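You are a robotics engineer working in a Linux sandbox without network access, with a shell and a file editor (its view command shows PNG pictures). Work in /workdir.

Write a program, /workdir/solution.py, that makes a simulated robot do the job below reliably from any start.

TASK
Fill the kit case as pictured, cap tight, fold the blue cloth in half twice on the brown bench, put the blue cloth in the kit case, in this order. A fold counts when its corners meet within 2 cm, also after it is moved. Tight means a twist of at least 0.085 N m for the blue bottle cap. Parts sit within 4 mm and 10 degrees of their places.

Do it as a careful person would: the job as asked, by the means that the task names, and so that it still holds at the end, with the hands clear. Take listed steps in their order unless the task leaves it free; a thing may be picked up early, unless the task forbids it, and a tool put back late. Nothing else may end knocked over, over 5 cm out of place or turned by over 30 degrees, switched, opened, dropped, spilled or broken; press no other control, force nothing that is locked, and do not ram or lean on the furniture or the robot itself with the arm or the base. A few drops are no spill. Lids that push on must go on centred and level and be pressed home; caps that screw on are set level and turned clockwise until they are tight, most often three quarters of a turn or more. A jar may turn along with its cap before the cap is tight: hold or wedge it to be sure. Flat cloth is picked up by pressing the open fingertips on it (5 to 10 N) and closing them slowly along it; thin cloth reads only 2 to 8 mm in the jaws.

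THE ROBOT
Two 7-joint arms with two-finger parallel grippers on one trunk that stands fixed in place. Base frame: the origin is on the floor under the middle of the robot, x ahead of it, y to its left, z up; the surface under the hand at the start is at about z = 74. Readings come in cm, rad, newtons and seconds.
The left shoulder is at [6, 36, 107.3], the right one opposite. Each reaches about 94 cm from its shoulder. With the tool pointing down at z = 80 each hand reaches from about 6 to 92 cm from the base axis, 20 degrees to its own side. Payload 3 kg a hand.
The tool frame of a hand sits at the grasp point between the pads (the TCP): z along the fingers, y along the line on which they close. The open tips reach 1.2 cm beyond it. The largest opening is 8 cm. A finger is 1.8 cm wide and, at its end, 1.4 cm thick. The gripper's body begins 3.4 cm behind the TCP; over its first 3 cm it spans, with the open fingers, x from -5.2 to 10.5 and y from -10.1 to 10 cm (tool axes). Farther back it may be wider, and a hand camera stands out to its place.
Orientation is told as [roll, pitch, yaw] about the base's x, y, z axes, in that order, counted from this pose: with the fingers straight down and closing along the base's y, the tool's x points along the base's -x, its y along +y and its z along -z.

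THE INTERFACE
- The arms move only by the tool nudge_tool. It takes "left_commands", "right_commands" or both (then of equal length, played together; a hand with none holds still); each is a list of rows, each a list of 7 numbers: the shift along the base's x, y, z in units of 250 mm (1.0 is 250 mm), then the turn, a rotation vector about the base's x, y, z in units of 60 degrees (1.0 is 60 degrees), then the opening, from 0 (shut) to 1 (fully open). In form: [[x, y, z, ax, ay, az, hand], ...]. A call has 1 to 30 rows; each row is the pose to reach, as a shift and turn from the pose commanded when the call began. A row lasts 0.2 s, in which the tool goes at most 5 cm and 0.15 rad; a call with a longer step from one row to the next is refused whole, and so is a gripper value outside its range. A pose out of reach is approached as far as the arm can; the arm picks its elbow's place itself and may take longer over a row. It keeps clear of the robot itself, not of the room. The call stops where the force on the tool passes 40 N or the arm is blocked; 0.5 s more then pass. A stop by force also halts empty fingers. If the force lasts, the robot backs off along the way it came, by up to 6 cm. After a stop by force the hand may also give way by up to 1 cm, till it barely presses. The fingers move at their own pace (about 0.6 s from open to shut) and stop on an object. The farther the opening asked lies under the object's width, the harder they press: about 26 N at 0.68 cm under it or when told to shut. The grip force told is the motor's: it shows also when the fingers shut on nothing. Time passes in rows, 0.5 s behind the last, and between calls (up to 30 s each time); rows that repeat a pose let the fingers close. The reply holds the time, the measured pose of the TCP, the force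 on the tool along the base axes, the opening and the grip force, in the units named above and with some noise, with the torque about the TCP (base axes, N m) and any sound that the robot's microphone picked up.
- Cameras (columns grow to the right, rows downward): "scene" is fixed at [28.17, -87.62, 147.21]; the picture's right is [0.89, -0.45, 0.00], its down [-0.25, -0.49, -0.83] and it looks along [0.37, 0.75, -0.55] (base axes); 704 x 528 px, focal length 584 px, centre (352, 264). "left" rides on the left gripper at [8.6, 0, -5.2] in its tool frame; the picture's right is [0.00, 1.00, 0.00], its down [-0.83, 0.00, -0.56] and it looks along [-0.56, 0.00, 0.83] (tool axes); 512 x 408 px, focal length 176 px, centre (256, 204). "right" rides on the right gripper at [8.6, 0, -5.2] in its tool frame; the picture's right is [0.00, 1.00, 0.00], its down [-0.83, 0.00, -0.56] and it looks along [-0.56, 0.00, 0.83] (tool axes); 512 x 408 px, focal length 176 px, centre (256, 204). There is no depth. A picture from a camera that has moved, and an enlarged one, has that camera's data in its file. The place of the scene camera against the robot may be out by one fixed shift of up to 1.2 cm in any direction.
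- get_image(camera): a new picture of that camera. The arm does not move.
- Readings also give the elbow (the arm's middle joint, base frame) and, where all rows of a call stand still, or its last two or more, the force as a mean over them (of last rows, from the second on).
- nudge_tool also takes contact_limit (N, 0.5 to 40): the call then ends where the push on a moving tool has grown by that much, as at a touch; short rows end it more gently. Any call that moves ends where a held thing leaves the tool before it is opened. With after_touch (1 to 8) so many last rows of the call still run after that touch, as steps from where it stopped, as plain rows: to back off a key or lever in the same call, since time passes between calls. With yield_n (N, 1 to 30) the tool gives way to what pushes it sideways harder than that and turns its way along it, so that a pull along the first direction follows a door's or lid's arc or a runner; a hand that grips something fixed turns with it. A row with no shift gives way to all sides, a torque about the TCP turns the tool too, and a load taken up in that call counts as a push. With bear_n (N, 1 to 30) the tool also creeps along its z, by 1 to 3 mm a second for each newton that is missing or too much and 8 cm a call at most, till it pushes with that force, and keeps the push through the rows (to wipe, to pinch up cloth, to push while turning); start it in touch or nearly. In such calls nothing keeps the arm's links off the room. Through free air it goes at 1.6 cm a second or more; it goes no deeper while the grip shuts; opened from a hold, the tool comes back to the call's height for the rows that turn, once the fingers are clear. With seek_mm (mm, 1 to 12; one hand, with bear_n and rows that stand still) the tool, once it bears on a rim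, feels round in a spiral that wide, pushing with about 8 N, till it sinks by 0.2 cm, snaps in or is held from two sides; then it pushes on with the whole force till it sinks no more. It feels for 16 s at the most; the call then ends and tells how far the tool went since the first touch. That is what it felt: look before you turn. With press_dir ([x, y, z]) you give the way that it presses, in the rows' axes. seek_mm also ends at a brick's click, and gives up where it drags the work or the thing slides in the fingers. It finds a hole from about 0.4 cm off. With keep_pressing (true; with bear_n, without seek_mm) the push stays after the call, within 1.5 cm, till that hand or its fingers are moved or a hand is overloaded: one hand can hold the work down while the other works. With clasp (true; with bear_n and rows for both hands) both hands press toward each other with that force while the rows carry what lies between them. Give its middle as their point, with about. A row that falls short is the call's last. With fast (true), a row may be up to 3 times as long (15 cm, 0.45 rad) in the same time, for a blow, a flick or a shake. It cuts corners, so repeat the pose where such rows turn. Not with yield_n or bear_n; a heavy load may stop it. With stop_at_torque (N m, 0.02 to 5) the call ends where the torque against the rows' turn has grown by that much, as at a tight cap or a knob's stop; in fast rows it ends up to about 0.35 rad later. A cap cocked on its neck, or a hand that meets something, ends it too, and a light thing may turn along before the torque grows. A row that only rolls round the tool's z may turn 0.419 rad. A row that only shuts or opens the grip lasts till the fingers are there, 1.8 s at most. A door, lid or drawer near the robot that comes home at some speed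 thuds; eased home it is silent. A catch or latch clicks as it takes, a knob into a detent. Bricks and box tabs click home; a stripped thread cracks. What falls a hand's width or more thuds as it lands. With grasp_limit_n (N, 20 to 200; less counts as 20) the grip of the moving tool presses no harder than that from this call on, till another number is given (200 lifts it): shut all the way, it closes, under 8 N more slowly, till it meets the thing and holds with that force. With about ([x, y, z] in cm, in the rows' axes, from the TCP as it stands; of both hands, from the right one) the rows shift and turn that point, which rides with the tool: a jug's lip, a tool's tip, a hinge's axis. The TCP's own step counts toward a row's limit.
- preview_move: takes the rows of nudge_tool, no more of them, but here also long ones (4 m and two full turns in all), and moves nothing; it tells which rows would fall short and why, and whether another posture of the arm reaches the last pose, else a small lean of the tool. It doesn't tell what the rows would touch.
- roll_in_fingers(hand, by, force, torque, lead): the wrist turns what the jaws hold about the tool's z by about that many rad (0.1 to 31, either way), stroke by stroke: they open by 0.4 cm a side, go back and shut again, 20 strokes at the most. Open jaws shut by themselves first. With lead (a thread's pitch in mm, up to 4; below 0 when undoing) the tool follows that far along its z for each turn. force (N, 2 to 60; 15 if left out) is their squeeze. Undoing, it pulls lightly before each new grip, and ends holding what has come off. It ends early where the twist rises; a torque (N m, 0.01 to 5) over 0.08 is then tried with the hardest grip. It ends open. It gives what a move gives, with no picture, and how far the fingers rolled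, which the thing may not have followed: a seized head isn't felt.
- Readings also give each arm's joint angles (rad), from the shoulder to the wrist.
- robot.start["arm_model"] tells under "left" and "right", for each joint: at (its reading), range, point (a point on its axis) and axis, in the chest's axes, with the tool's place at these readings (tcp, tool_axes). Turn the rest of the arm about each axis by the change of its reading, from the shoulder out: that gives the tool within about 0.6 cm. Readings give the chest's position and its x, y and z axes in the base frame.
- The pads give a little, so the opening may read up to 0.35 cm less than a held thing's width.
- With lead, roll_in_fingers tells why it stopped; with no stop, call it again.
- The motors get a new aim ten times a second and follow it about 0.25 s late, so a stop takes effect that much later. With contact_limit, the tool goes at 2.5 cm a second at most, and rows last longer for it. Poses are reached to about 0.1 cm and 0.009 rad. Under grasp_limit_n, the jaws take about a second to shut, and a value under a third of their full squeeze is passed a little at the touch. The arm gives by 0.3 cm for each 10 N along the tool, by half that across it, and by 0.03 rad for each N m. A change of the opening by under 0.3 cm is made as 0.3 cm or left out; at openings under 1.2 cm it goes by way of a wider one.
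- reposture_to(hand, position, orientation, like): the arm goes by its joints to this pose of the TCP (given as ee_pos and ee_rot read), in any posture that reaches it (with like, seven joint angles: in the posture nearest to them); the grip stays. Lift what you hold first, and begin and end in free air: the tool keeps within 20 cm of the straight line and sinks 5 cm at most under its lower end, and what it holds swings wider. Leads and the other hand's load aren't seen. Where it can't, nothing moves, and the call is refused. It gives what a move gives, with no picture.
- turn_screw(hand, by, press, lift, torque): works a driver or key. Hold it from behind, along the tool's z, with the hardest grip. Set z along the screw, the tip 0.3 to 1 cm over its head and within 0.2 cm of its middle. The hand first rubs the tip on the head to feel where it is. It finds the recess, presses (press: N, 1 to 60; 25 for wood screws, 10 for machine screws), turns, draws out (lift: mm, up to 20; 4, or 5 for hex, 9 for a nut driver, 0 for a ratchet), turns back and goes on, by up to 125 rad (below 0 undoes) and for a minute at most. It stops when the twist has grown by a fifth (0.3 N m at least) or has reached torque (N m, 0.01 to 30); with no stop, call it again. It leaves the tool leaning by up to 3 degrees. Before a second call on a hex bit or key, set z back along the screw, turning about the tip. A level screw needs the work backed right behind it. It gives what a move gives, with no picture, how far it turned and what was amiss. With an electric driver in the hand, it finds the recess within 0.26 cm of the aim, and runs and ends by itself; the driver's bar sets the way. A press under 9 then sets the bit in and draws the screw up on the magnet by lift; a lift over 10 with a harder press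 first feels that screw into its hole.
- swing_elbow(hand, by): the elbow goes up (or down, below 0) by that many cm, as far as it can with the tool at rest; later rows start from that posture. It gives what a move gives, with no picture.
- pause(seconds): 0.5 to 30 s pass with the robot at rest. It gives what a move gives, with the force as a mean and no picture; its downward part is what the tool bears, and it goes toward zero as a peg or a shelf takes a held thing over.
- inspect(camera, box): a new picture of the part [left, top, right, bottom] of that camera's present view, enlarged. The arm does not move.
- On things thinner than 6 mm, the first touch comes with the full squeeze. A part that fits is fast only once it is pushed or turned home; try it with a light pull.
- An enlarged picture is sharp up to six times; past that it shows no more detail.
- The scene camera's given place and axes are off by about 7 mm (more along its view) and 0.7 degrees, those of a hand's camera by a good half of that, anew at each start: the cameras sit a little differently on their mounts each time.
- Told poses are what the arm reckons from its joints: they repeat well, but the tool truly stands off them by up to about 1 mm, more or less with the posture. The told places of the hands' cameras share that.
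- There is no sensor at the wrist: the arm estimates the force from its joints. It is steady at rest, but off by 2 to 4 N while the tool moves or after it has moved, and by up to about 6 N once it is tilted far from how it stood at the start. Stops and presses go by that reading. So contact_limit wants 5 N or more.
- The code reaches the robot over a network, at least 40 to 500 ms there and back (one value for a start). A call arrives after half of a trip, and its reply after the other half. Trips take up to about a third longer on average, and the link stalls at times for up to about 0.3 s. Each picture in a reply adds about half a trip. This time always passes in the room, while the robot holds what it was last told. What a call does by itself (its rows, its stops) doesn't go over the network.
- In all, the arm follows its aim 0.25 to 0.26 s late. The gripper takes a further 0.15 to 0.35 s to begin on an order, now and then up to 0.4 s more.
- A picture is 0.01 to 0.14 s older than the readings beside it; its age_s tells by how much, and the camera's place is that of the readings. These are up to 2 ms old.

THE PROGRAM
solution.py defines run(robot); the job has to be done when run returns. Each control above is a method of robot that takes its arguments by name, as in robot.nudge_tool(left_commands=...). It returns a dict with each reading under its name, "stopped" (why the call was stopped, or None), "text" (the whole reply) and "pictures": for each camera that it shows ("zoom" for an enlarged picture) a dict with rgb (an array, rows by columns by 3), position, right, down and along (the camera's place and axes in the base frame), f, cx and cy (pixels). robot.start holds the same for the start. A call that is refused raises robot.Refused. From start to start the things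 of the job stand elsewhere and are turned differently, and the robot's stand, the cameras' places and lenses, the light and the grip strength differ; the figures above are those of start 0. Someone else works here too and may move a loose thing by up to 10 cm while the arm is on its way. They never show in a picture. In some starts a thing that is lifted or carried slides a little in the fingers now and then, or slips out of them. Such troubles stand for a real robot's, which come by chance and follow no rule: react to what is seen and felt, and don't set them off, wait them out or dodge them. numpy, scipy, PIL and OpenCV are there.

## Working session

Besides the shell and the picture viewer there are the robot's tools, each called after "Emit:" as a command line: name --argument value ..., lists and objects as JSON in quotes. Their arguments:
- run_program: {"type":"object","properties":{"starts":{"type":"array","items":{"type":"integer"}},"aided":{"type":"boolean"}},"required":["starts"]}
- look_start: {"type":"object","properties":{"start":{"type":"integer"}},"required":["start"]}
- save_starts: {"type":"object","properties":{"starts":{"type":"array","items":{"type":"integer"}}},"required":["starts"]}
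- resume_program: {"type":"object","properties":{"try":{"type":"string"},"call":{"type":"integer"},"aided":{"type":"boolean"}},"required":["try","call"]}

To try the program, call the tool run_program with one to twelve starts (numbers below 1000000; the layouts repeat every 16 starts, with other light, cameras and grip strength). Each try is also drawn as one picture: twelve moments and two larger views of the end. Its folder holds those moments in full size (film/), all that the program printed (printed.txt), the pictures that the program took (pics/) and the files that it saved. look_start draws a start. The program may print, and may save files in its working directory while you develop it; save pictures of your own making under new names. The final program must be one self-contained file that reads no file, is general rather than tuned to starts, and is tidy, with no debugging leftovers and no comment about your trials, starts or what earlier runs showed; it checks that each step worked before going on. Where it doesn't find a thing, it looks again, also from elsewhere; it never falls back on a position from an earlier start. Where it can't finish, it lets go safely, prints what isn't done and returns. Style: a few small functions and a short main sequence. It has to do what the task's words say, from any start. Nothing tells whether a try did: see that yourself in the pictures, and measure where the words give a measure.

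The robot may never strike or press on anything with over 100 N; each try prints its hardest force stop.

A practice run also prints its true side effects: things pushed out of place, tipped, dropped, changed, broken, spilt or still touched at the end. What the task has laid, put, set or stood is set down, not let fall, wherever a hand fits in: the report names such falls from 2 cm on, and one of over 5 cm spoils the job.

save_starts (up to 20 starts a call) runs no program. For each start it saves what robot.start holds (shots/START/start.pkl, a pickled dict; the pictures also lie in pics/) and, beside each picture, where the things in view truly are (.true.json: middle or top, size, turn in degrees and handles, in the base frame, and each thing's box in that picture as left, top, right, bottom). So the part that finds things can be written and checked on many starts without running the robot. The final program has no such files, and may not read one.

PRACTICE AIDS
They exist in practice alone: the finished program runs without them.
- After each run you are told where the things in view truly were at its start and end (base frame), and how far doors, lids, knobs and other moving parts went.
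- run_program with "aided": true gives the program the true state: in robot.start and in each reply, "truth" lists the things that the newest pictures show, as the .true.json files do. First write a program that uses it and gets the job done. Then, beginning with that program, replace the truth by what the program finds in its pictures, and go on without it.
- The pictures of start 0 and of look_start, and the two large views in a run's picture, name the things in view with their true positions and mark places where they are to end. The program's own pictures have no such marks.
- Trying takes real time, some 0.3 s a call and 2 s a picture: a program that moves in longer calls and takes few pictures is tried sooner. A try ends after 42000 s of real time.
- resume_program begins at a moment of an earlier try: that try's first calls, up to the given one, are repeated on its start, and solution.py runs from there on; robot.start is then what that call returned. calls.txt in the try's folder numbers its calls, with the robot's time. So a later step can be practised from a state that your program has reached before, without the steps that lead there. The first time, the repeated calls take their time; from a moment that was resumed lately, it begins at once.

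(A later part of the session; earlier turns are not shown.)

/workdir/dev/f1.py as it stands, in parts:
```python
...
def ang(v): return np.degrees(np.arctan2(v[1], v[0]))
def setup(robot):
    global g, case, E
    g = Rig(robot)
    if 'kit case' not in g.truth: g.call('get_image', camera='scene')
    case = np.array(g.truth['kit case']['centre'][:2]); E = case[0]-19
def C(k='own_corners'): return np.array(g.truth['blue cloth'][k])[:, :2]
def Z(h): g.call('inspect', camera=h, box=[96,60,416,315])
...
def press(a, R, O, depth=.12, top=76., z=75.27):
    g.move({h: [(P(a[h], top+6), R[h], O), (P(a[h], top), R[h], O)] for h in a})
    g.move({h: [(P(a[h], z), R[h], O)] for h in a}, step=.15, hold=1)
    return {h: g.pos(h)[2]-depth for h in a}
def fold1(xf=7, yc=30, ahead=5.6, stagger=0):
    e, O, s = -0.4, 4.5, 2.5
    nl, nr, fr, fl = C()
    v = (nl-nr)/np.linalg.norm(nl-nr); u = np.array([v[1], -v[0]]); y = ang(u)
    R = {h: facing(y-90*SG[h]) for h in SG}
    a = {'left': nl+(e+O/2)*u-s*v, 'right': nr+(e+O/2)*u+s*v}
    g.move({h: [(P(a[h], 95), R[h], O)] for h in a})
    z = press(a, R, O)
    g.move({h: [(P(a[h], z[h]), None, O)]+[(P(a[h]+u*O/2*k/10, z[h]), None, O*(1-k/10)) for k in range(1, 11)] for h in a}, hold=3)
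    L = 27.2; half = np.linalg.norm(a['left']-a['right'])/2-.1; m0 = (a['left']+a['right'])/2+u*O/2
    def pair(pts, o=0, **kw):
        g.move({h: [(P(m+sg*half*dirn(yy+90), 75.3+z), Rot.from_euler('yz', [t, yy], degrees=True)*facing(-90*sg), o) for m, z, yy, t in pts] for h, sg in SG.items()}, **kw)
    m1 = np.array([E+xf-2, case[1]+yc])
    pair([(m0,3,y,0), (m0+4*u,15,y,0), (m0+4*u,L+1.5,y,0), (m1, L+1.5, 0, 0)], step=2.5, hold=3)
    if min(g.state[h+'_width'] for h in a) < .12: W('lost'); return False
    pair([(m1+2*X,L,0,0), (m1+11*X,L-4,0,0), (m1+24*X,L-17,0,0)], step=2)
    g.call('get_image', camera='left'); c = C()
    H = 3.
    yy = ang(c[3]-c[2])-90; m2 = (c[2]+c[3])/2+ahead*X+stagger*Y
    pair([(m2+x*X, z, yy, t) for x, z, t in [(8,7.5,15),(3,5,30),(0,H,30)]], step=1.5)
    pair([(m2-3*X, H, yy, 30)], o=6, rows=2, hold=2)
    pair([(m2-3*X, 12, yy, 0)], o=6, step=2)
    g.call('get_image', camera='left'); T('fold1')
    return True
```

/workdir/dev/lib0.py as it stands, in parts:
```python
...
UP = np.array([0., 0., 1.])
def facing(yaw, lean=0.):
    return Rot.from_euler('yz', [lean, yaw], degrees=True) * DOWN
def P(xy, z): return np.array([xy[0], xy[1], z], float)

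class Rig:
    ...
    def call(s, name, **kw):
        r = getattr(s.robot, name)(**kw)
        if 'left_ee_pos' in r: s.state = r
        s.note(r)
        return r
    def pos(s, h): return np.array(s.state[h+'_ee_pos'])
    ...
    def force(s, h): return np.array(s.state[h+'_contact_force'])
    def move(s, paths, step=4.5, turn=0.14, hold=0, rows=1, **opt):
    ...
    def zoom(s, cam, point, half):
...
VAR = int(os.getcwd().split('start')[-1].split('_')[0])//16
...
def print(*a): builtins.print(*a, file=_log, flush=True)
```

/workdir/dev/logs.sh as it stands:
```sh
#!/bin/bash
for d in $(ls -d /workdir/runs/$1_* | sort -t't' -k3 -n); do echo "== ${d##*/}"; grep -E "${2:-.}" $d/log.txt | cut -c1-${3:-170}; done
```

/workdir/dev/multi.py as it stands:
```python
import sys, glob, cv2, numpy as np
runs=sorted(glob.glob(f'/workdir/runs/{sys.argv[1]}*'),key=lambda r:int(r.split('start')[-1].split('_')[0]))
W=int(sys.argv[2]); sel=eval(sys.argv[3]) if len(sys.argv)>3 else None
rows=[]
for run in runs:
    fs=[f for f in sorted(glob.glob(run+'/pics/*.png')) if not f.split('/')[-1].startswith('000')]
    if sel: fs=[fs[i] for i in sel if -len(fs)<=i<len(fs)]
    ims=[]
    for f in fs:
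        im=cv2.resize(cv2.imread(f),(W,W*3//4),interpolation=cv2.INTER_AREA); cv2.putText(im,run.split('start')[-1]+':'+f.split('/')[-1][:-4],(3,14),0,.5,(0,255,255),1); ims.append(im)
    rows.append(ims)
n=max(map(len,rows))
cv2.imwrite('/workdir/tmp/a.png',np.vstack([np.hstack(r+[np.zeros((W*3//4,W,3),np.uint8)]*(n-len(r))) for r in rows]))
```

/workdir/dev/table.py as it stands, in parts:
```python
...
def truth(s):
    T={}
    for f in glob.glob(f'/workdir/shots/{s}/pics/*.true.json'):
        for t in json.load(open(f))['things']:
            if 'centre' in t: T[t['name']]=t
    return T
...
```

View /workdir/tmp/a.png

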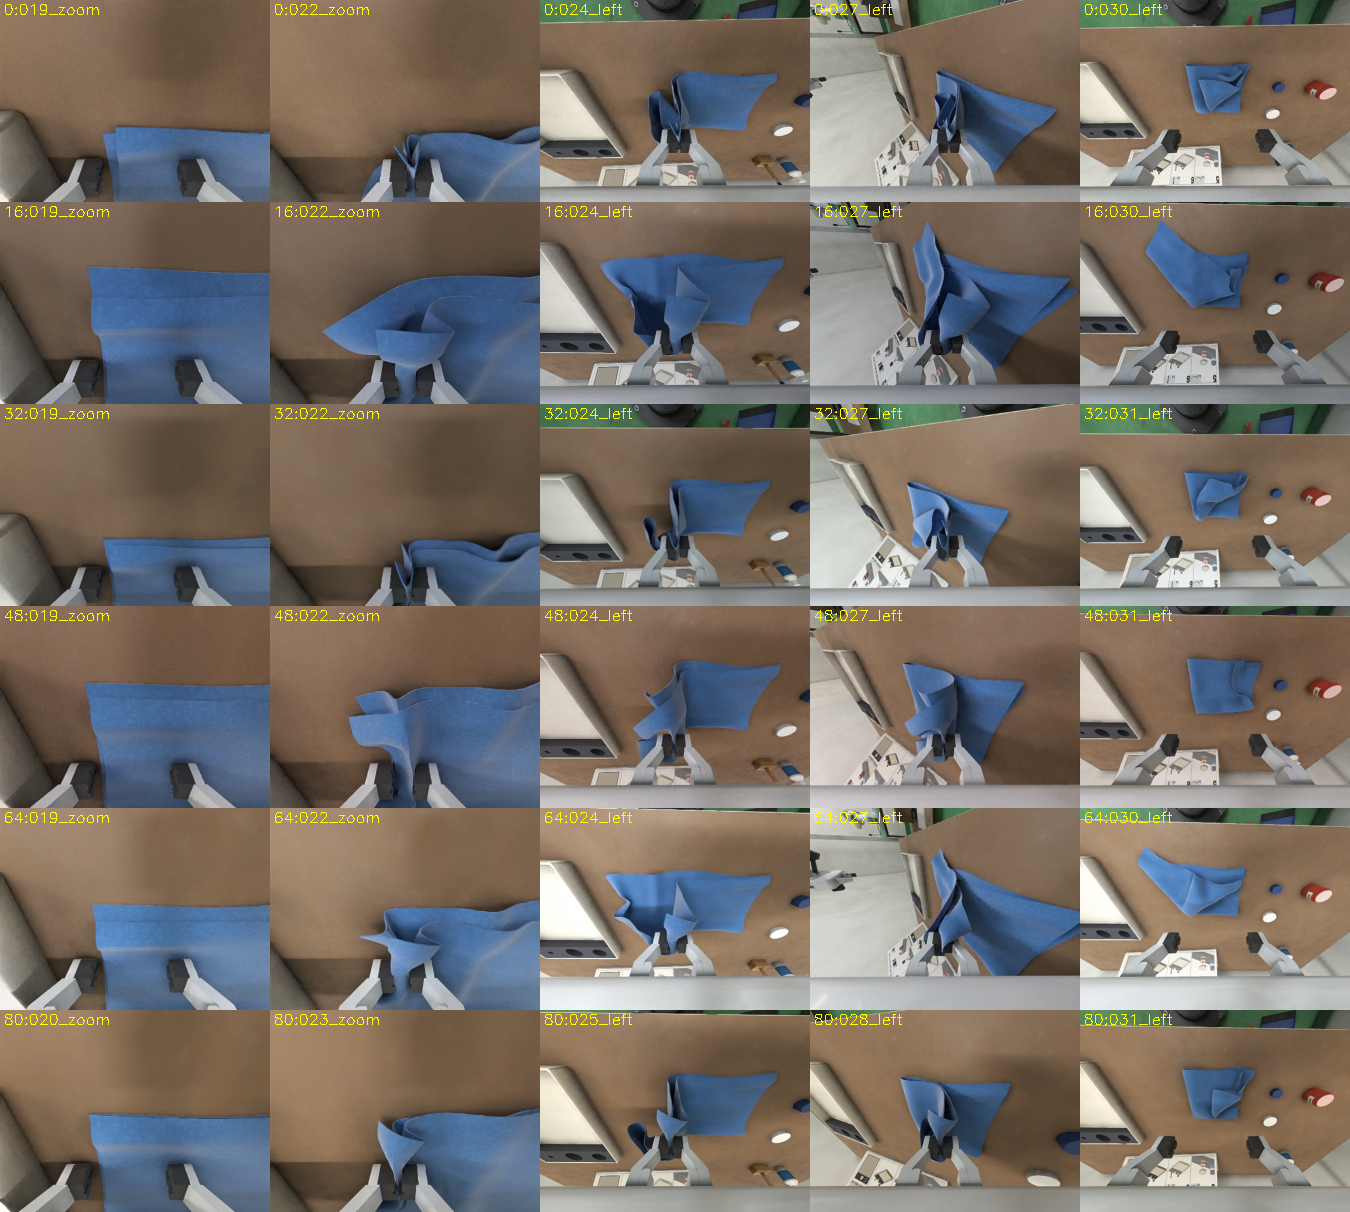

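```bash
cd /workdir; dev/logs.sh 010 "variant|^\[\[|shut" 135 | sed 's/\], \[/ /g; s/, /,/g'; python3 dev/multi.py 010 270 "[2,3,4,5,8]"
```

```text
== 010_start0
[[34.5,21.2,74.1 35.0,-8.1,74.1 35.4,-8.9,74.1 35.2,21.4,74.1]] 75.9 0.53
variant 5 5 7 4.5
shut 38.1 r [42.01,6.52,75.45] F[-1.4,0.8,5.0] w0.19 g22.1  
[[34.8,19.4,74.1 35.4,-6.4,74.1 35.5,-8.2,74.1 35.4,20.9,74.1]] 76.9 0.48
[[34.6,22.9,74.7 35.2,22.1,75.2 47.2,8.1,74.1 42.2,24.3,74.1]] 90.0 0.23
[[32.7,10.6,74.1 32.8,9.7,74.1 47.9,7.7,74.1 45.8,20.6,74.2]] 78.9 0.32
[[32.8,10.0,74.1 32.8,9.1,74.1 48.0,7.7,74.1 46.1,19.8,74.1]] 78.2 0.34
shut 58.9 r [34.35,6.23,75.46] F[1.6,-0.3,4.5] w0.22 g8.2  
[[43.0,-24.4,75.1 36.7,-9.8,75.3 47.0,6.5,74.1 41.0,-1.7,74.2]] 79.2 0.41
== 010_start16
[[35.6,21.0,74.2 36.6,-8.4,74.2 35.6,-8.9,74.1 35.4,21.4,74.1]] 75.6 0.53
variant 7 5 7 6
shut 39.8 r [42.87,6.39,75.31] F[-0.6,-0.1,4.8] w0.24 g24.8  
[[35.6,17.7,74.4 37.0,-5.3,74.2 35.8,-6.6,74.1 35.4,19.4,74.1]] 77.0 0.44
[[35.2,22.5,75.5 36.5,20.6,75.5 36.4,20.5,74.1 35.6,20.3,74.1]] 90.2 0.09
[[35.7,10.1,74.5 35.8,8.3,74.1 36.9,11.6,74.1 35.9,11.9,74.1]] 77.9 0.25
[[35.5,10.0,74.4 35.8,8.3,74.1 36.9,11.5,74.1 36.0,11.9,74.1]] 76.9 0.28
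shut 58.7 r [42.72,1.98,75.43] F[0.9,-2.9,3.0] w0.73 g4.0  
[[37.2,-19.4,74.5 40.9,-13.2,74.9 39.0,-17.2,74.5 37.9,-17.1,74.5]] 77.9 0.26
== 010_start32
[[34.6,20.9,74.1 35.7,-8.6,74.2 35.4,-8.8,74.1 35.3,21.4,74.1]] 75.8 0.53
variant 5 9 7 4.5
shut 37.6 r [42.33,6.44,75.37] F[-1.7,0.2,8.7] w0.19 g38.4  
[[34.6,19.1,74.1 36.2,-6.6,74.2 35.5,-8.0,74.1 35.5,20.9,74.1]] 76.9 0.48
[[34.0,22.7,74.8 35.6,20.4,75.1 46.0,5.9,74.1 35.4,23.3,74.1]] 89.7 0.26
[[34.2,10.9,74.7 34.2,9.5,74.3 47.8,4.8,74.1 43.8,21.2,74.8]] 78.5 0.29
[[34.3,10.8,74.6 34.1,9.4,74.2 47.8,4.8,74.1 44.0,21.1,74.7]] 78.4 0.29
shut 58.6 r [35.14,6.15,75.43] F[-0.1,-0.5,4.8] w0.15 g38.8  
[[45.1,-21.4,75.1 37.1,-10.8,77.4 46.4,5.1,74.1 41.8,-0.9,74.2]] 78.8 0.38
== 010_start48
[[35.1,20.9,74.2 36.4,-8.7,74.2 35.5,-8.9,74.1 35.4,21.3,74.1]] 75.8 0.53
variant 7 9 7 6
shut 45.0 r [42.73,6.44,75.5] F[1.5,-0.4,9.1] w0.67 g9.4  
[[34.9,18.1,74.3 36.6,-5.5,74.2 35.4,-6.7,74.1 35.1,18.6,74.1]] 77.6 0.45
[[34.2,23.1,75.6 35.4,19.9,75.8 33.7,21.1,74.1 33.7,22.1,75.8]] 90.1 0.1
[[34.6,9.5,75.3 35.3,8.2,74.3 35.1,8.6,74.1 34.7,9.4,75.2]] 78.0 0.23
[[34.6,9.2,75.4 35.3,8.0,74.3 35.1,8.6,74.1 34.7,9.2,75.3]] 77.4 0.26
shut 66.4 r [42.43,1.43,75.48] F[0.0,-3.5,2.9] w0.42 g22.1  
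[[37.8,-19.0,74.7 38.5,-19.7,74.5 38.1,-17.3,74.5 38.0,-19.0,74.6]] 77.9 0.25
== 010_start64
[[36.5,21.4,74.2 37.0,-8.0,74.2 36.3,-8.6,74.1 36.1,21.5,74.1]] 75.5 0.53
variant 5 7 5 4.5
shut 35.7 r [41.56,6.68,75.38] F[0.1,0.2,7.4] w0.22 g28.7  
[[35.4,19.0,74.4 36.1,-5.3,74.2 35.4,-6.5,74.1 35.3,19.8,74.1]] 77.3 0.48
[[32.4,22.7,77.3 34.6,21.5,76.7 32.4,20.8,76.5 33.0,21.3,76.5]] 91.2 0.13
[[32.8,9.3,74.2 34.5,8.7,74.0 32.4,9.6,74.1 33.3,10.1,74.2]] 78.2 0.25
[[32.7,8.7,74.3 34.4,8.1,74.0 32.3,8.9,74.1 33.2,9.5,74.2]] 78.2 0.26
shut 54.5 r [43.54,1.49,75.52] F[0.2,-2.3,5.1] w0.32 g7.5  
[[37.0,-17.1,74.5 39.4,-15.1,74.6 37.6,-15.5,74.5 38.4,-16.5,74.7]] 78.6 0.25
== 010_start80
[[35.3,20.8,75.5 35.8,-8.1,74.2 35.1,-8.3,74.1 35.8,21.9,74.1]] 75.8 0.52
variant 7 7 5 6
shut 43.5 r [40.56,6.76,75.4] F[-1.5,-0.1,6.8] w0.38 g4.5  
[[34.7,17.2,75.7 35.4,-4.6,74.2 34.6,-6.2,74.1 35.3,18.9,74.1]] 77.8 0.43
[[32.8,25.0,77.0 34.3,21.2,76.7 33.3,21.0,74.5 36.2,22.1,75.1]] 90.8 0.12
[[34.2,9.7,74.6 32.9,6.8,74.8 33.8,7.5,74.1 36.7,11.1,74.7]] 78.8 0.22
[[34.2,9.0,75.0 33.1,6.5,74.6 34.1,7.0,74.1 36.9,10.5,74.9]] 77.9 0.25
shut 64.5 r [42.86,0.65,75.48] F[0.5,-2.2,5.1] w0.51 g5.8  
[[37.2,-17.5,74.8 37.9,-17.6,74.5 38.5,-14.4,74.5 40.2,-15.6,74.8]] 77.3 0.27
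```

View /workdir/tmp/a.png

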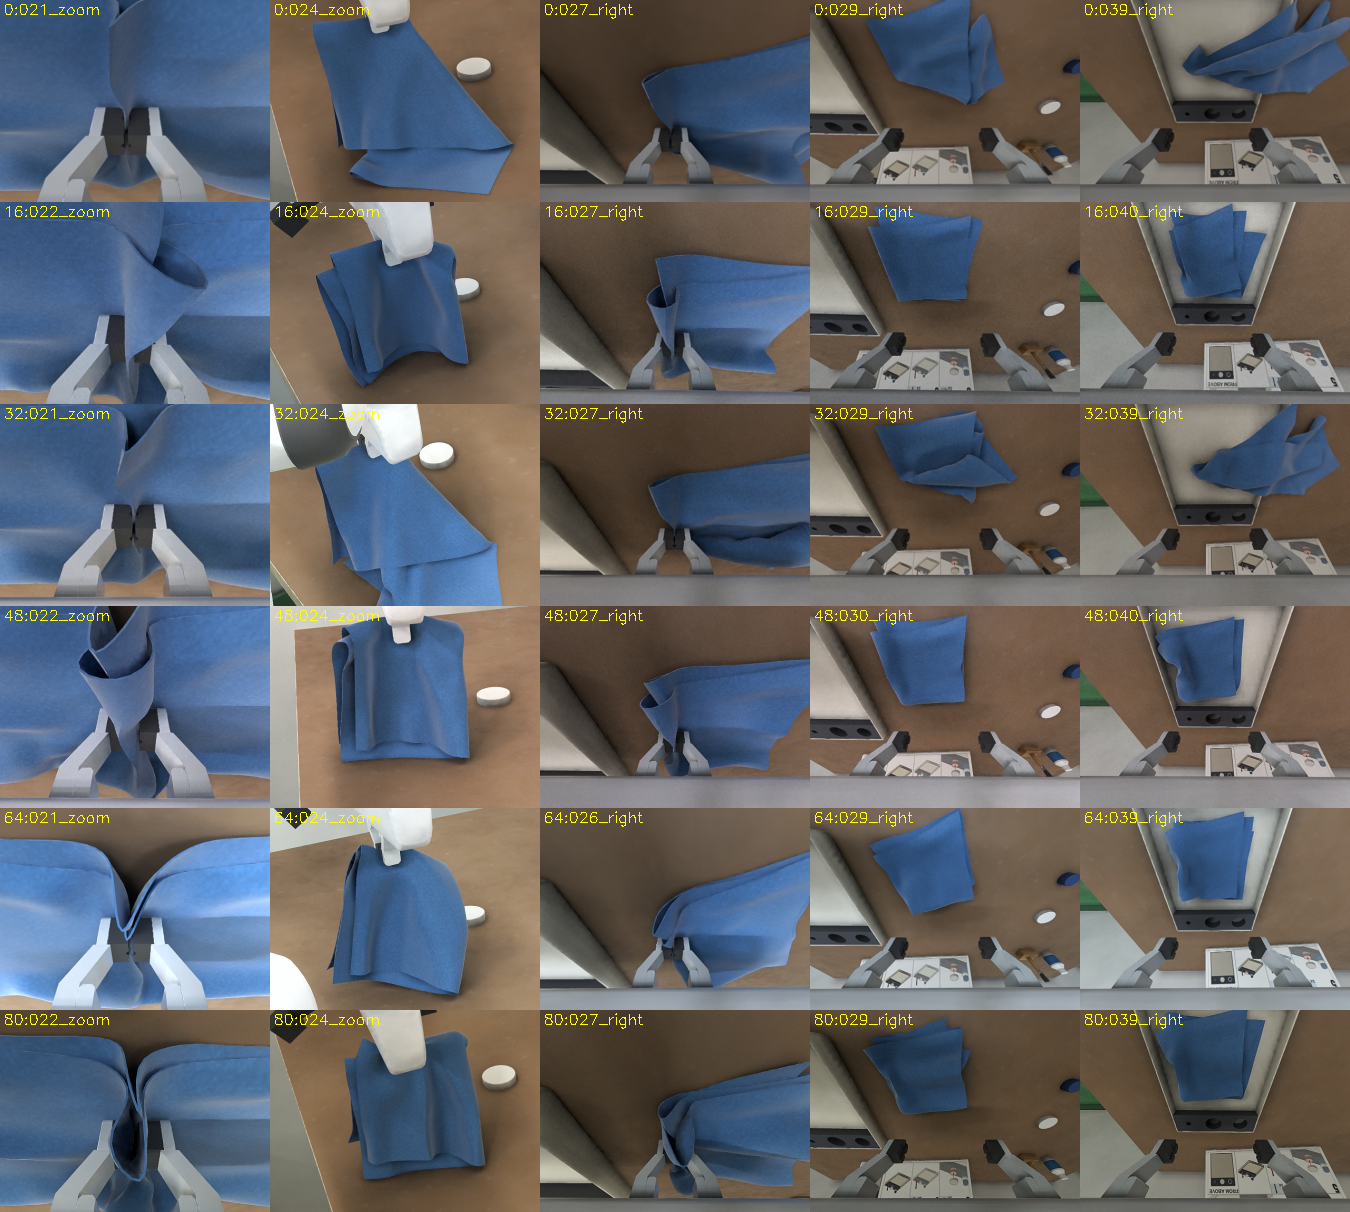

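```bash
cd /workdir/dev; sed -i 's|/2-.1; m0|/2; m0|' f1.py; cat > f2.py <<'E'
def S(tag):
    t = g.truth['blue cloth']; c = np.array(t['own_corners'])[[1, 2, 3, 0]]; d = c-c.mean(0)
    print(tag, 'x', *['%4.1f' % v for v in d[:, 0]], ' y', *['%4.1f' % v for v in d[:, 1]], ' z%.1f' % np.ptp(c[:, 2]), 'top %.1f' % (t['top_z']-74), t['lies_open'], 'SP %.1f' % max(np.linalg.norm(p-q) for p in c for q in c))
def lay(h, goal, L, floor=0., H=3., tilt=30):
    R = lambda t: Rot.from_euler('x', t, degrees=True)*facing(0)
    end = goal+Y*(7.5-L-.3)
    g.move({h: [(P(end+Y*y, 75.3+floor+z), R(t), 0) for y, z, t in [(24, L+3, 0)]]}, step=2, hold=3)
    g.zoom('scene', g.pos(h)-8*UP, 15)
    g.move({h: [(P(end+Y*y, 75.3+floor+z), R(t), 0) for y, z, t in [(20, L+.5, 0), (11, L-4, 0), (2, H, tilt), (0, H, tilt)]]}, step=1.5)
    g.move({h: [(P(end-3*Y, 75.3+floor+H), None, 6)]}, rows=2, hold=2)
    g.move({h: [(P(end-4*Y, 84), None, 6), (P(goal+3*X, 88), R(0), 8)]}, step=2)
    g.call('get_image', camera=h)
def fold2(s=7, O=8, F=8):
    h = 'right'
    c = C(); v = c[0]+c[3]-c[1]-c[2]; v /= np.linalg.norm(v); u = np.array([v[1], -v[0]]); y = ang(u)
    a = c.mean(0)+s*u
    print('f1err', (c[0]-c[3]).round(1), (c[1]-c[2]).round(1))
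    g.move({'left': [(P((E+15, 50), 100), facing(0), 8)], h: [(P(a-10*v, 88), facing(y), O)]})
    z = press({h: a}, {h: facing(y)}, O, F*.032, top=76.3, z=75.3)[h]
    g.move({h: [(P(a, z), None, O)]+[(P(a, z), None, O*(1-k/14)) for k in range(1, 15)]}, hold=2); Z(h)
    print('shut w%.2f F%.0f' % (g.state[h+'_width'], g.force(h)[2]), 'drawn', ((C()-c)@v).round(1))
    L = 15.15-O/2
    g.move({h: [(P(a, 78.3), None, 0), (P(a, 75.3+L+3), None, 0)]}, step=2)
    lay(h, np.array([c.mean(0)[0]+7.5, case[1]+32])+X*(s-7.5), L); S('fold2')
def carry(O=8, F=8, gap=.5):
    h = 'right'
    k = C('corners'); o = np.argsort(k[:, 1]); v = k[o[2:]].mean(0)-k[o[:2]].mean(0); v /= np.linalg.norm(v); y = ang(v)-90
    a = k[o[:2]].mean(0)+v*(O/2-gap)
    z = press({h: a}, {h: facing(y)}, O, F*.032, top=76.5, z=75.35)[h]
    g.move({h: [(P(a, z), None, O)]+[(P(a+v*O/2*k/14, z), None, O*(1-k/14)) for k in range(1, 15)]}, hold=3); Z(h)
    print('shut w%.2f F%.0f' % (g.state[h+'_width'], g.force(h)[2]))
    a = a+v*O/2
    L = np.linalg.norm(k[o[2:]].mean(0)-a)
    g.move({h: [(P(a, 78.3), None, 0), (P(a, 75.3+L+6), None, 0)]}, step=2)
    R = lambda t: Rot.from_euler('x', t, degrees=True)*facing(0)
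    end = case-(3, 0)+Y*(7.5-L-.3); H = 3.4
    g.move({h: [(P(end+Y*y, 75.3+z), R(t), 0) for y, z, t in [(L+2.5, L+5, 0), (L+1, L+1.5, 0), (3, H+1, 20), (0, H, 30)]]}, step=1.5)
    g.move({h: [(P(end-3*Y, 75.3+H), None, 6)]}, rows=2, hold=2)
    g.move({h: [(P(end-4*Y, 84), None, 6), (P(case, 88), R(0), 8)]}, step=2)
    g.call('get_image', camera=h); S('carry')
E
cat > e6.py <<'E'
def run(robot):
    setup(robot)
    print('variant', VARS[VAR])
    if fold1(): fold2(*VARS[VAR][:3]); carry(*VARS[VAR][3:])
VARS = [(s, O, F, O3, F3) for (s, O3) in ((5, 8), (7.5, 8), (10, 6.5)) for O, F, F3 in ((4.6, 8, 5), (4.6, 14, 10), (8, 8, 10), (8, 14, 5))]
E
cat lib0.py f1.py f2.py e6.py > ../solution.py
cat > logs.sh <<'E'
#!/bin/bash
for d in $(ls -d /workdir/runs/$1_* | sort -t't' -k3 -n); do echo -n "== ${d##*start} "; grep -E "${2:-.}" $d/log.txt | cut -c1-${3:-170}; done
E
```

```text
(no output)
```

Emit:
run_program --starts '[0,16,32,48,64,80,96,112,128,144,160,176]' --aided true

```text
start 0: the program ran to its end; ended at 79 s after 32 calls; force stops 0; side effects: none; picture: runs/020_start0/film.png
truly, at the start (base frame, cm): silver dip bottle middle [71.6, 45.4, 77.6], turned 162.0 degrees; red polish pot middle [42.6, 40.7, 76.1], turned 57.0 degrees; round brush middle [70.7, 36.8, 79.2], turned 89.0 degrees; blue bottle cap middle [42.3, 31.1, 74.8], turned 29.0 degrees; white pot lid middle [52.6, 33.1, 74.5], turned 79.0 degrees; blue cloth middle [51.8, 6.5, 74.0], its own corners [[35.5, 21.6, 74.1], [36.8, -8.7, 74.1], [67.1, -8.0, 74.1], [65.9, 22.2, 74.1]], 100% lying open; brown bench top [64.0, 8.0, 74.0], turned -90.0 degrees; kit case top [46.0, -22.0, 74.4], turned -90.0 degrees; brush block middle [70.7, 36.8, 75.2], turned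 -91.0 degrees; kit case middle [49.0, -22.0, 75.5], turned -90.0 degrees
truly, at the end (base frame, cm): blue bottle cap middle [42.3, 31.1, 74.8], turned 29.0 degrees; white pot lid middle [52.6, 33.1, 74.5], turned 79.0 degrees; blue cloth middle [46.9, -19.5, 76.0], its own corners [[38.7, -20.8, 74.5], [40.3, -20.3, 74.5], [46.3, -9.6, 74.1], [44.9, -7.6, 78.4]], 27% lying open; brown bench top [64.0, 8.0, 74.0], turned -90.0 degrees; kit case top [46.0, -22.0, 74.4], turned -90.0 degrees; kit case middle [49.0, -22.0, 75.5], turned -90.0 degrees; care kit leaflet middle [84.4, -3.9, 87.3], turned -85.0 degrees

start 16: the program ran to its end; ended at 76 s after 32 calls; force stops 0; side effects: none; picture: runs/020_start16/film.png
truly, at the start (base frame, cm): silver dip bottle middle [71.6, 45.4, 77.6], turned 162.0 degrees; red polish pot middle [42.6, 40.7, 76.1], turned 57.0 degrees; round brush middle [70.7, 36.8, 79.2], turned 89.0 degrees; blue bottle cap middle [42.3, 31.1, 74.8], turned 29.0 degrees; white pot lid middle [52.6, 33.1, 74.5], turned 79.0 degrees; blue cloth middle [51.8, 6.5, 74.0], its own corners [[35.5, 21.6, 74.1], [36.8, -8.7, 74.1], [67.1, -8.0, 74.1], [65.9, 22.2, 74.1]], 100% lying open; brown bench top [64.0, 8.0, 74.0], turned -90.0 degrees; kit case top [46.0, -22.0, 74.4], turned -90.0 degrees; care kit leaflet middle [84.4, -3.9, 87.3], turned -85.0 degrees; kit case middle [49.0, -22.0, 75.5], turned -90.0 degrees; brush block middle [70.7, 36.8, 75.2], turned -91.0 degrees
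truly, at the end (base frame, cm): silver dip bottle middle [71.6, 45.4, 77.6], turned 162.0 degrees; red polish pot middle [42.6, 40.7, 76.1], turned 57.0 degrees; blue bottle cap middle [42.1, 31.0, 74.8], turned 20.0 degrees; white pot lid middle [52.6, 33.1, 74.5], turned 79.0 degrees; blue cloth middle [47.2, -19.2, 75.7], its own corners [[39.3, -20.1, 74.5], [40.7, -19.8, 74.5], [43.3, -8.3, 74.1], [41.3, -7.9, 74.1]], 33% lying open; brown bench top [64.0, 8.0, 74.0], turned -90.0 degrees; kit case top [46.0, -22.0, 74.4], turned -90.0 degrees; kit case middle [49.0, -22.0, 75.5], turned -90.0 degrees; care kit leaflet middle [84.4, -3.9, 87.3], turned -85.0 degrees

start 32: the program ran to its end; ended at 81 s after 32 calls; force stops 0; side effects: none; picture: runs/020_start32/film.png
truly, at the start (base frame, cm): silver dip bottle middle [71.6, 45.4, 77.6], turned 162.0 degrees; red polish pot middle [42.6, 40.7, 76.1], turned 57.0 degrees; round brush middle [70.7, 36.8, 79.2], turned 89.0 degrees; blue bottle cap middle [42.3, 31.1, 74.8], turned 29.0 degrees; white pot lid middle [52.6, 33.1, 74.5], turned 79.0 degrees; blue cloth middle [51.8, 6.5, 74.0], its own corners [[35.5, 21.6, 74.1], [36.8, -8.7, 74.1], [67.1, -8.0, 74.1], [65.9, 22.2, 74.1]], 100% lying open; brown bench top [64.0, 8.0, 74.0], turned -90.0 degrees; kit case top [46.0, -22.0, 74.4], turned -90.0 degrees; brush block middle [70.7, 36.8, 75.2], turned -91.0 degrees; kit case middle [49.0, -22.0, 75.5], turned -90.0 degrees
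truly, at the end (base frame, cm): silver dip bottle middle [71.6, 45.4, 77.6], turned 162.0 degrees; round brush middle [70.7, 36.8, 79.2], turned 89.0 degrees; blue bottle cap middle [42.3, 31.1, 74.8], turned 29.0 degrees; white pot lid middle [52.6, 33.1, 74.5], turned 79.0 degrees; blue cloth middle [46.0, -21.5, 75.3], its own corners [[37.3, -15.9, 74.7], [38.6, -16.5, 74.5], [38.0, -16.2, 74.6], [41.2, -13.0, 74.5]], 24% lying open; brown bench top [64.0, 8.0, 74.0], turned -90.0 degrees; kit case top [46.0, -22.0, 74.4], turned -90.0 degrees; kit case middle [49.0, -22.0, 75.5], turned -90.0 degrees; brush block middle [70.7, 36.8, 75.2], turned -91.0 degrees; care kit leaflet middle [84.4, -3.9, 87.3], turned -85.0 degrees

start 48: the program ran to its end; ended at 81 s after 32 calls; force stops 0; side effects: none; picture: runs/020_start48/film.png
truly, at the start (base frame, cm): silver dip bottle middle [71.6, 45.4, 77.6], turned 162.0 degrees; red polish pot middle [42.6, 40.7, 76.1], turned 57.0 degrees; round brush middle [70.7, 36.8, 79.2], turned 89.0 degrees; blue bottle cap middle [42.3, 31.1, 74.8], turned 29.0 degrees; white pot lid middle [52.6, 33.1, 74.5], turned 79.0 degrees; blue cloth middle [51.8, 6.5, 74.0], its own corners [[35.5, 21.6, 74.1], [36.8, -8.7, 74.1], [67.1, -8.0, 74.1], [65.9, 22.2, 74.1]], 100% lying open; brown bench top [64.0, 8.0, 74.0], turned -90.0 degrees; kit case top [46.0, -22.0, 74.4], turned -90.0 degrees; care kit leaflet middle [84.4, -3.9, 87.3], turned -85.0 degrees; brush block middle [70.7, 36.8, 75.2], turned -91.0 degrees; kit case middle [49.0, -22.0, 75.5], turned -90.0 degrees
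truly, at the end (base frame, cm): silver dip bottle middle [71.6, 45.4, 77.6], turned 162.0 degrees; red polish pot middle [42.6, 40.7, 76.1], turned 57.0 degrees; round brush middle [70.7, 36.8, 79.2], turned 89.0 degrees; blue bottle cap middle [42.3, 31.1, 74.8], turned 29.0 degrees; white pot lid middle [52.6, 33.1, 74.5], turned 79.0 degrees; blue cloth middle [46.0, -21.1, 75.3], its own corners [[37.1, -16.5, 74.5], [40.3, -13.5, 74.6], [39.2, -15.1, 74.5], [39.6, -13.6, 74.7]], 24% lying open; brown bench top [64.0, 8.0, 74.0], turned -90.0 degrees; kit case top [46.0, -22.0, 74.4], turned -90.0 degrees; kit case middle [49.0, -22.0, 75.5], turned -90.0 degrees; brush block middle [70.7, 36.8, 75.2], turned -91.0 degrees; care kit leaflet middle [84.4, -3.9, 87.3], turned -85.0 degrees

start 64: the program ran to its end; ended at 74 s after 32 calls; force stops 0; side effects: none; picture: runs/020_start64/film.png
truly, at the start (base frame, cm): silver dip bottle middle [71.6, 45.4, 77.6], turned 162.0 degrees; red polish pot middle [42.6, 40.7, 76.1], turned 57.0 degrees; round brush middle [70.7, 36.8, 79.2], turned 89.0 degrees; blue bottle cap middle [42.3, 31.1, 74.8], turned 29.0 degrees; white pot lid middle [52.6, 33.1, 74.5], turned 79.0 degrees; blue cloth middle [51.8, 6.5, 74.0], its own corners [[35.5, 21.6, 74.1], [36.8, -8.7, 74.1], [67.1, -8.0, 74.1], [65.9, 22.2, 74.1]], 100% lying open; brown bench top [64.0, 8.0, 74.0], turned -90.0 degrees; kit case top [46.0, -22.0, 74.4], turned -90.0 degrees; kit case middle [49.0, -22.0, 75.5], turned -90.0 degrees; care kit leaflet middle [84.4, -3.9, 87.3], turned -85.0 degrees; brush block middle [70.7, 36.8, 75.2], turned -91.0 degrees
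truly, at the end (base frame, cm): red polish pot middle [42.6, 40.7, 76.1], turned 57.0 degrees; blue bottle cap middle [42.3, 31.1, 74.8], turned 29.0 degrees; white pot lid middle [52.6, 33.1, 74.5], turned 79.0 degrees; blue cloth middle [47.4, -15.4, 75.6], its own corners [[36.6, -28.4, 74.5], [39.9, -10.0, 74.6], [50.4, 0.2, 74.1], [46.9, -6.2, 74.1]], 41% lying open; brown bench top [64.0, 8.0, 74.0], turned -90.0 degrees; kit case top [45.9, -22.6, 74.4], turned -89.0 degrees; kit case middle [48.9, -22.6, 75.5], turned -89.0 degrees; care kit leaflet middle [84.4, -3.9, 87.3], turned -85.0 degrees

start 80: the program ran to its end; ended at 85 s after 33 calls; force stops 0; side effects: none; picture: runs/020_start80/film.png
truly, at the start (base frame, cm): silver dip bottle middle [71.6, 45.4, 77.6], turned 162.0 degrees; red polish pot middle [42.6, 40.7, 76.1], turned 57.0 degrees; round brush middle [70.7, 36.8, 79.2], turned 89.0 degrees; blue bottle cap middle [42.3, 31.1, 74.8], turned 29.0 degrees; white pot lid middle [52.6, 33.1, 74.5], turned 79.0 degrees; blue cloth middle [51.8, 6.5, 74.0], its own corners [[35.5, 21.6, 74.1], [36.8, -8.7, 74.1], [67.1, -8.0, 74.1], [65.9, 22.2, 74.1]], 100% lying open; brown bench top [64.0, 8.0, 74.0], turned -90.0 degrees; kit case top [46.0, -22.0, 74.4], turned -90.0 degrees; brush block middle [70.7, 36.8, 75.2], turned -91.0 degrees; care kit leaflet middle [84.4, -3.9, 87.3], turned -85.0 degrees; kit case middle [49.0, -22.0, 75.5], turned -90.0 degrees
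truly, at the end (base frame, cm): silver dip bottle middle [71.6, 45.4, 77.6], turned 162.0 degrees; round brush middle [70.7, 36.8, 79.2], turned 89.0 degrees; blue bottle cap middle [42.3, 31.1, 74.8], turned 29.0 degrees; white pot lid middle [52.6, 33.1, 74.5], turned 79.0 degrees; blue cloth middle [46.9, -23.2, 75.3], its own corners [[36.2, -24.3, 74.5], [37.1, -24.4, 74.6], [45.6, -12.6, 76.7], [51.4, -12.4, 77.6]], 31% lying open; brown bench top [64.0, 8.0, 74.0], turned -90.0 degrees; kit case top [45.8, -23.0, 74.4], turned -89.0 degrees; kit case middle [48.8, -22.9, 75.5], turned -89.0 degrees; care kit leaflet middle [84.4, -3.9, 87.3], turned -85.0 degrees

start 96: the program ran to its end; ended at 76 s after 32 calls; force stops 0; side effects: none; picture: runs/020_start96/film.png
truly, at the start (base frame, cm): silver dip bottle middle [71.6, 45.4, 77.6], turned 162.0 degrees; red polish pot middle [42.6, 40.7, 76.1], turned 57.0 degrees; round brush middle [70.7, 36.9, 79.2], turned 89.0 degrees; blue bottle cap middle [42.3, 31.1, 74.8], turned 29.0 degrees; white pot lid middle [52.5, 33.1, 74.5], turned 79.0 degrees; blue cloth middle [51.8, 6.5, 74.0], its own corners [[35.5, 21.6, 74.1], [36.8, -8.7, 74.1], [67.1, -8.0, 74.1], [65.9, 22.3, 74.1]], 100% lying open; brown bench top [64.0, 8.0, 74.0], turned -90.0 degrees; kit case top [46.0, -22.0, 74.4], turned -90.0 degrees; kit case middle [49.0, -22.0, 75.5], turned -90.0 degrees; brush block middle [70.7, 36.9, 75.2], turned -91.0 degrees; care kit leaflet middle [84.4, -3.9, 87.3], turned -85.0 degrees
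truly, at the end (base frame, cm): silver dip bottle middle [71.6, 45.4, 77.6], turned 162.0 degrees; red polish pot middle [42.6, 40.7, 76.1], turned 57.0 degrees; round brush middle [70.7, 36.9, 79.2], turned 89.0 degrees; blue bottle cap middle [42.3, 31.1, 74.8], turned 29.0 degrees; white pot lid middle [52.5, 33.1, 74.5], turned 79.0 degrees; blue cloth middle [45.7, -20.5, 76.0], its own corners [[36.7, -16.5, 74.5], [39.3, -16.4, 74.5], [39.6, -14.2, 74.5], [38.8, -14.0, 74.8]], 20% lying open; brown bench top [64.0, 8.0, 74.0], turned -90.0 degrees; kit case top [46.0, -22.0, 74.4], turned -90.0 degrees; kit case middle [49.0, -22.0, 75.5], turned -90.0 degrees; brush block middle [70.7, 36.9, 75.2], turned -91.0 degrees; care kit leaflet middle [84.4, -3.9, 87.3], turned -85.0 degrees

start 112: the program ran to its end; ended at 83 s after 32 calls; force stops 0; side effects: none; picture: runs/020_start112/film.png
truly, at the start (base frame, cm): silver dip bottle middle [71.6, 45.4, 77.6], turned 162.0 degrees; red polish pot middle [42.6, 40.7, 76.1], turned 57.0 degrees; round brush middle [70.7, 36.8, 79.2], turned 89.0 degrees; blue bottle cap middle [42.3, 31.1, 74.8], turned 29.0 degrees; white pot lid middle [52.6, 33.1, 74.5], turned 79.0 degrees; blue cloth middle [51.8, 6.5, 74.0], its own corners [[35.5, 21.6, 74.1], [36.8, -8.7, 74.1], [67.1, -8.0, 74.1], [65.9, 22.2, 74.1]], 100% lying open; brown bench top [64.0, 8.0, 74.0], turned -90.0 degrees; kit case top [46.0, -22.0, 74.4], turned -90.0 degrees; kit case middle [49.0, -22.0, 75.5], turned -90.0 degrees; brush block middle [70.7, 36.8, 75.2], turned -91.0 degrees
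truly, at the end (base frame, cm): silver dip bottle middle [71.6, 45.4, 77.6], turned 162.0 degrees; red polish pot middle [42.6, 40.7, 76.1], turned 57.0 degrees; blue bottle cap middle [42.3, 31.1, 74.8], turned 29.0 degrees; white pot lid middle [52.6, 33.1, 74.5], turned 79.0 degrees; blue cloth middle [45.8, -22.1, 75.2], its own corners [[37.2, -16.8, 74.5], [38.3, -17.1, 74.6], [39.7, -14.4, 74.5], [39.4, -14.1, 74.6]], 25% lying open; brown bench top [64.0, 8.0, 74.0], turned -90.0 degrees; kit case top [46.0, -22.0, 74.4], turned -90.0 degrees; kit case middle [49.0, -22.0, 75.5], turned -90.0 degrees; care kit leaflet middle [84.4, -3.9, 87.3], turned -85.0 degrees

start 128: the program ran to its end; ended at 87 s after 33 calls; force stops 0; side effects: none; picture: runs/020_start128/film.png
truly, at the start (base frame, cm): silver dip bottle middle [71.6, 45.4, 77.6], turned 162.0 degrees; red polish pot middle [42.6, 40.7, 76.1], turned 57.0 degrees; round brush middle [70.7, 36.9, 79.2], turned 89.0 degrees; blue bottle cap middle [42.3, 31.1, 74.8], turned 29.0 degrees; white pot lid middle [52.5, 33.1, 74.5], turned 79.0 degrees; blue cloth middle [51.8, 6.5, 74.0], its own corners [[35.5, 21.6, 74.1], [36.8, -8.7, 74.1], [67.1, -8.0, 74.1], [65.9, 22.3, 74.1]], 100% lying open; brown bench top [64.0, 8.0, 74.0], turned -90.0 degrees; kit case top [46.0, -22.0, 74.4], turned -90.0 degrees; care kit leaflet middle [84.4, -3.9, 87.3], turned -85.0 degrees; kit case middle [49.0, -22.0, 75.5], turned -90.0 degrees
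truly, at the end (base frame, cm): silver dip bottle middle [71.6, 45.4, 77.6], turned 162.0 degrees; red polish pot middle [42.6, 40.7, 76.1], turned 57.0 degrees; round brush middle [70.7, 36.9, 79.2], turned 89.0 degrees; blue bottle cap middle [42.3, 31.1, 74.8], turned 29.0 degrees; white pot lid middle [52.5, 33.1, 74.5], turned 79.0 degrees; blue cloth middle [48.5, -21.0, 76.1], its own corners [[40.7, -22.7, 75.8], [48.2, -12.9, 74.8], [53.5, -11.6, 74.1], [48.2, -12.9, 76.8]], 24% lying open; brown bench top [64.0, 8.0, 74.0], turned -90.0 degrees; kit case top [45.8, -23.3, 74.4], turned -89.0 degrees; kit case middle [48.8, -23.3, 75.5], turned -89.0 degrees; brush block middle [70.7, 36.9, 75.2], turned -91.0 degrees; care kit leaflet middle [84.4, -3.9, 87.3], turned -85.0 degrees

start 144: the program ran to its end; ended at 72 s after 32 calls; force stops 0; side effects: none; picture: runs/020_start144/film.png
truly, at the start (base frame, cm): silver dip bottle middle [71.6, 45.4, 77.6], turned 162.0 degrees; red polish pot middle [42.6, 40.7, 76.1], turned 57.0 degrees; round brush middle [70.7, 36.8, 79.2], turned 89.0 degrees; blue bottle cap middle [42.3, 31.1, 74.8], turned 29.0 degrees; white pot lid middle [52.6, 33.1, 74.5], turned 79.0 degrees; blue cloth middle [51.8, 6.5, 74.0], its own corners [[35.5, 21.6, 74.1], [36.8, -8.7, 74.1], [67.1, -8.0, 74.1], [65.9, 22.2, 74.1]], 100% lying open; brown bench top [64.0, 8.0, 74.0], turned -90.0 degrees; kit case top [46.0, -22.0, 74.4], turned -90.0 degrees; care kit leaflet middle [84.4, -3.9, 87.3], turned -85.0 degrees; kit case middle [49.0, -22.0, 75.5], turned -90.0 degrees; brush block middle [70.7, 36.8, 75.2], turned -91.0 degrees
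truly, at the end (base frame, cm): silver dip bottle middle [71.6, 45.4, 77.6], turned 162.0 degrees; red polish pot middle [42.6, 40.7, 76.1], turned 57.0 degrees; round brush middle [70.7, 36.8, 79.2], turned 89.0 degrees; blue bottle cap middle [42.3, 31.1, 74.8], turned 29.0 degrees; white pot lid middle [52.6, 33.1, 74.5], turned 79.0 degrees; blue cloth middle [47.9, -21.0, 75.6], its own corners [[40.1, -20.5, 75.4], [39.1, -17.8, 75.2], [54.9, -10.4, 77.6], [53.3, -11.6, 77.7]], 27% lying open; brown bench top [64.0, 8.0, 74.0], turned -90.0 degrees; kit case top [46.0, -22.0, 74.4], turned -90.0 degrees; kit case middle [49.0, -22.0, 75.5], turned -90.0 degrees; brush block middle [70.7, 36.8, 75.2], turned -91.0 degrees; care kit leaflet middle [84.4, -3.9, 87.3], turned -85.0 degrees

start 160: the program ran to its end; ended at 80 s after 32 calls; force stops 0; side effects: none; picture: runs/020_start160/film.png
truly, at the start (base frame, cm): silver dip bottle middle [71.6, 45.4, 77.6], turned 162.0 degrees; red polish pot middle [42.6, 40.7, 76.1], turned 57.0 degrees; round brush middle [70.7, 36.8, 79.2], turned 89.0 degrees; blue bottle cap middle [42.3, 31.1, 74.8], turned 29.0 degrees; white pot lid middle [52.6, 33.1, 74.5], turned 79.0 degrees; blue cloth middle [51.8, 6.5, 74.0], its own corners [[35.5, 21.6, 74.1], [36.8, -8.7, 74.1], [67.1, -8.0, 74.1], [65.9, 22.2, 74.1]], 100% lying open; brown bench top [64.0, 8.0, 74.0], turned -90.0 degrees; kit case top [46.0, -22.0, 74.4], turned -90.0 degrees; brush block middle [70.7, 36.8, 75.2], turned -91.0 degrees; kit case middle [49.0, -22.0, 75.5], turned -90.0 degrees; care kit leaflet middle [84.4, -3.9, 87.3], turned -85.0 degrees
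truly, at the end (base frame, cm): silver dip bottle middle [71.6, 45.4, 77.6], turned 162.0 degrees; red polish pot middle [42.6, 40.7, 76.1], turned 57.0 degrees; round brush middle [70.7, 36.8, 79.2], turned 89.0 degrees; blue bottle cap middle [42.3, 31.1, 74.8], turned 29.0 degrees; white pot lid middle [52.6, 33.1, 74.5], turned 79.0 degrees; blue cloth middle [46.0, -21.2, 75.7], its own corners [[36.9, -17.2, 74.5], [39.1, -16.6, 74.5], [39.8, -14.8, 74.5], [38.4, -15.1, 75.0]], 21% lying open; brown bench top [64.0, 8.0, 74.0], turned -90.0 degrees; kit case top [46.0, -22.0, 74.4], turned -90.0 degrees; kit case middle [49.0, -22.0, 75.5], turned -90.0 degrees; brush block middle [70.7, 36.8, 75.2], turned -91.0 degrees; care kit leaflet middle [84.4, -3.9, 87.3], turned -85.0 degrees

start 176: the program ran to its end; ended at 79 s after 32 calls; force stops 0; side effects: none; picture: runs/020_start176/film.png
truly, at the start (base frame, cm): silver dip bottle middle [71.6, 45.4, 77.6], turned 162.0 degrees; red polish pot middle [42.6, 40.7, 76.1], turned 57.0 degrees; round brush middle [70.7, 36.8, 79.2], turned 89.0 degrees; blue bottle cap middle [42.3, 31.1, 74.8], turned 29.0 degrees; white pot lid middle [52.6, 33.1, 74.5], turned 79.0 degrees; blue cloth middle [51.8, 6.5, 74.0], its own corners [[35.5, 21.6, 74.1], [36.8, -8.7, 74.1], [67.1, -8.0, 74.1], [65.9, 22.2, 74.1]], 100% lying open; brown bench top [64.0, 8.0, 74.0], turned -90.0 degrees; kit case top [46.0, -22.0, 74.4], turned -90.0 degrees; kit case middle [49.0, -22.0, 75.5], turned -90.0 degrees; care kit leaflet middle [84.4, -3.9, 87.3], turned -85.0 degrees; brush block middle [70.7, 36.8, 75.2], turned -91.0 degrees
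truly, at the end (base frame, cm): silver dip bottle middle [71.6, 45.4, 77.6], turned 162.0 degrees; round brush middle [70.7, 36.8, 79.2], turned 89.0 degrees; blue bottle cap middle [42.3, 31.1, 74.8], turned 29.0 degrees; white pot lid middle [52.6, 33.1, 74.5], turned 79.0 degrees; blue cloth middle [45.4, -21.0, 75.1], its own corners [[37.8, -14.2, 74.5], [38.5, -14.4, 74.5], [38.5, -13.8, 74.5], [39.5, -13.8, 74.6]], 25% lying open; brown bench top [64.0, 8.0, 74.0], turned -90.0 degrees; kit case top [46.0, -22.0, 74.4], turned -90.0 degrees; kit case middle [49.0, -22.0, 75.5], turned -90.0 degrees; brush block middle [70.7, 36.8, 75.2], turned -91.0 degrees; care kit leaflet middle [84.4, -3.9, 87.3], turned -85.0 degrees
```

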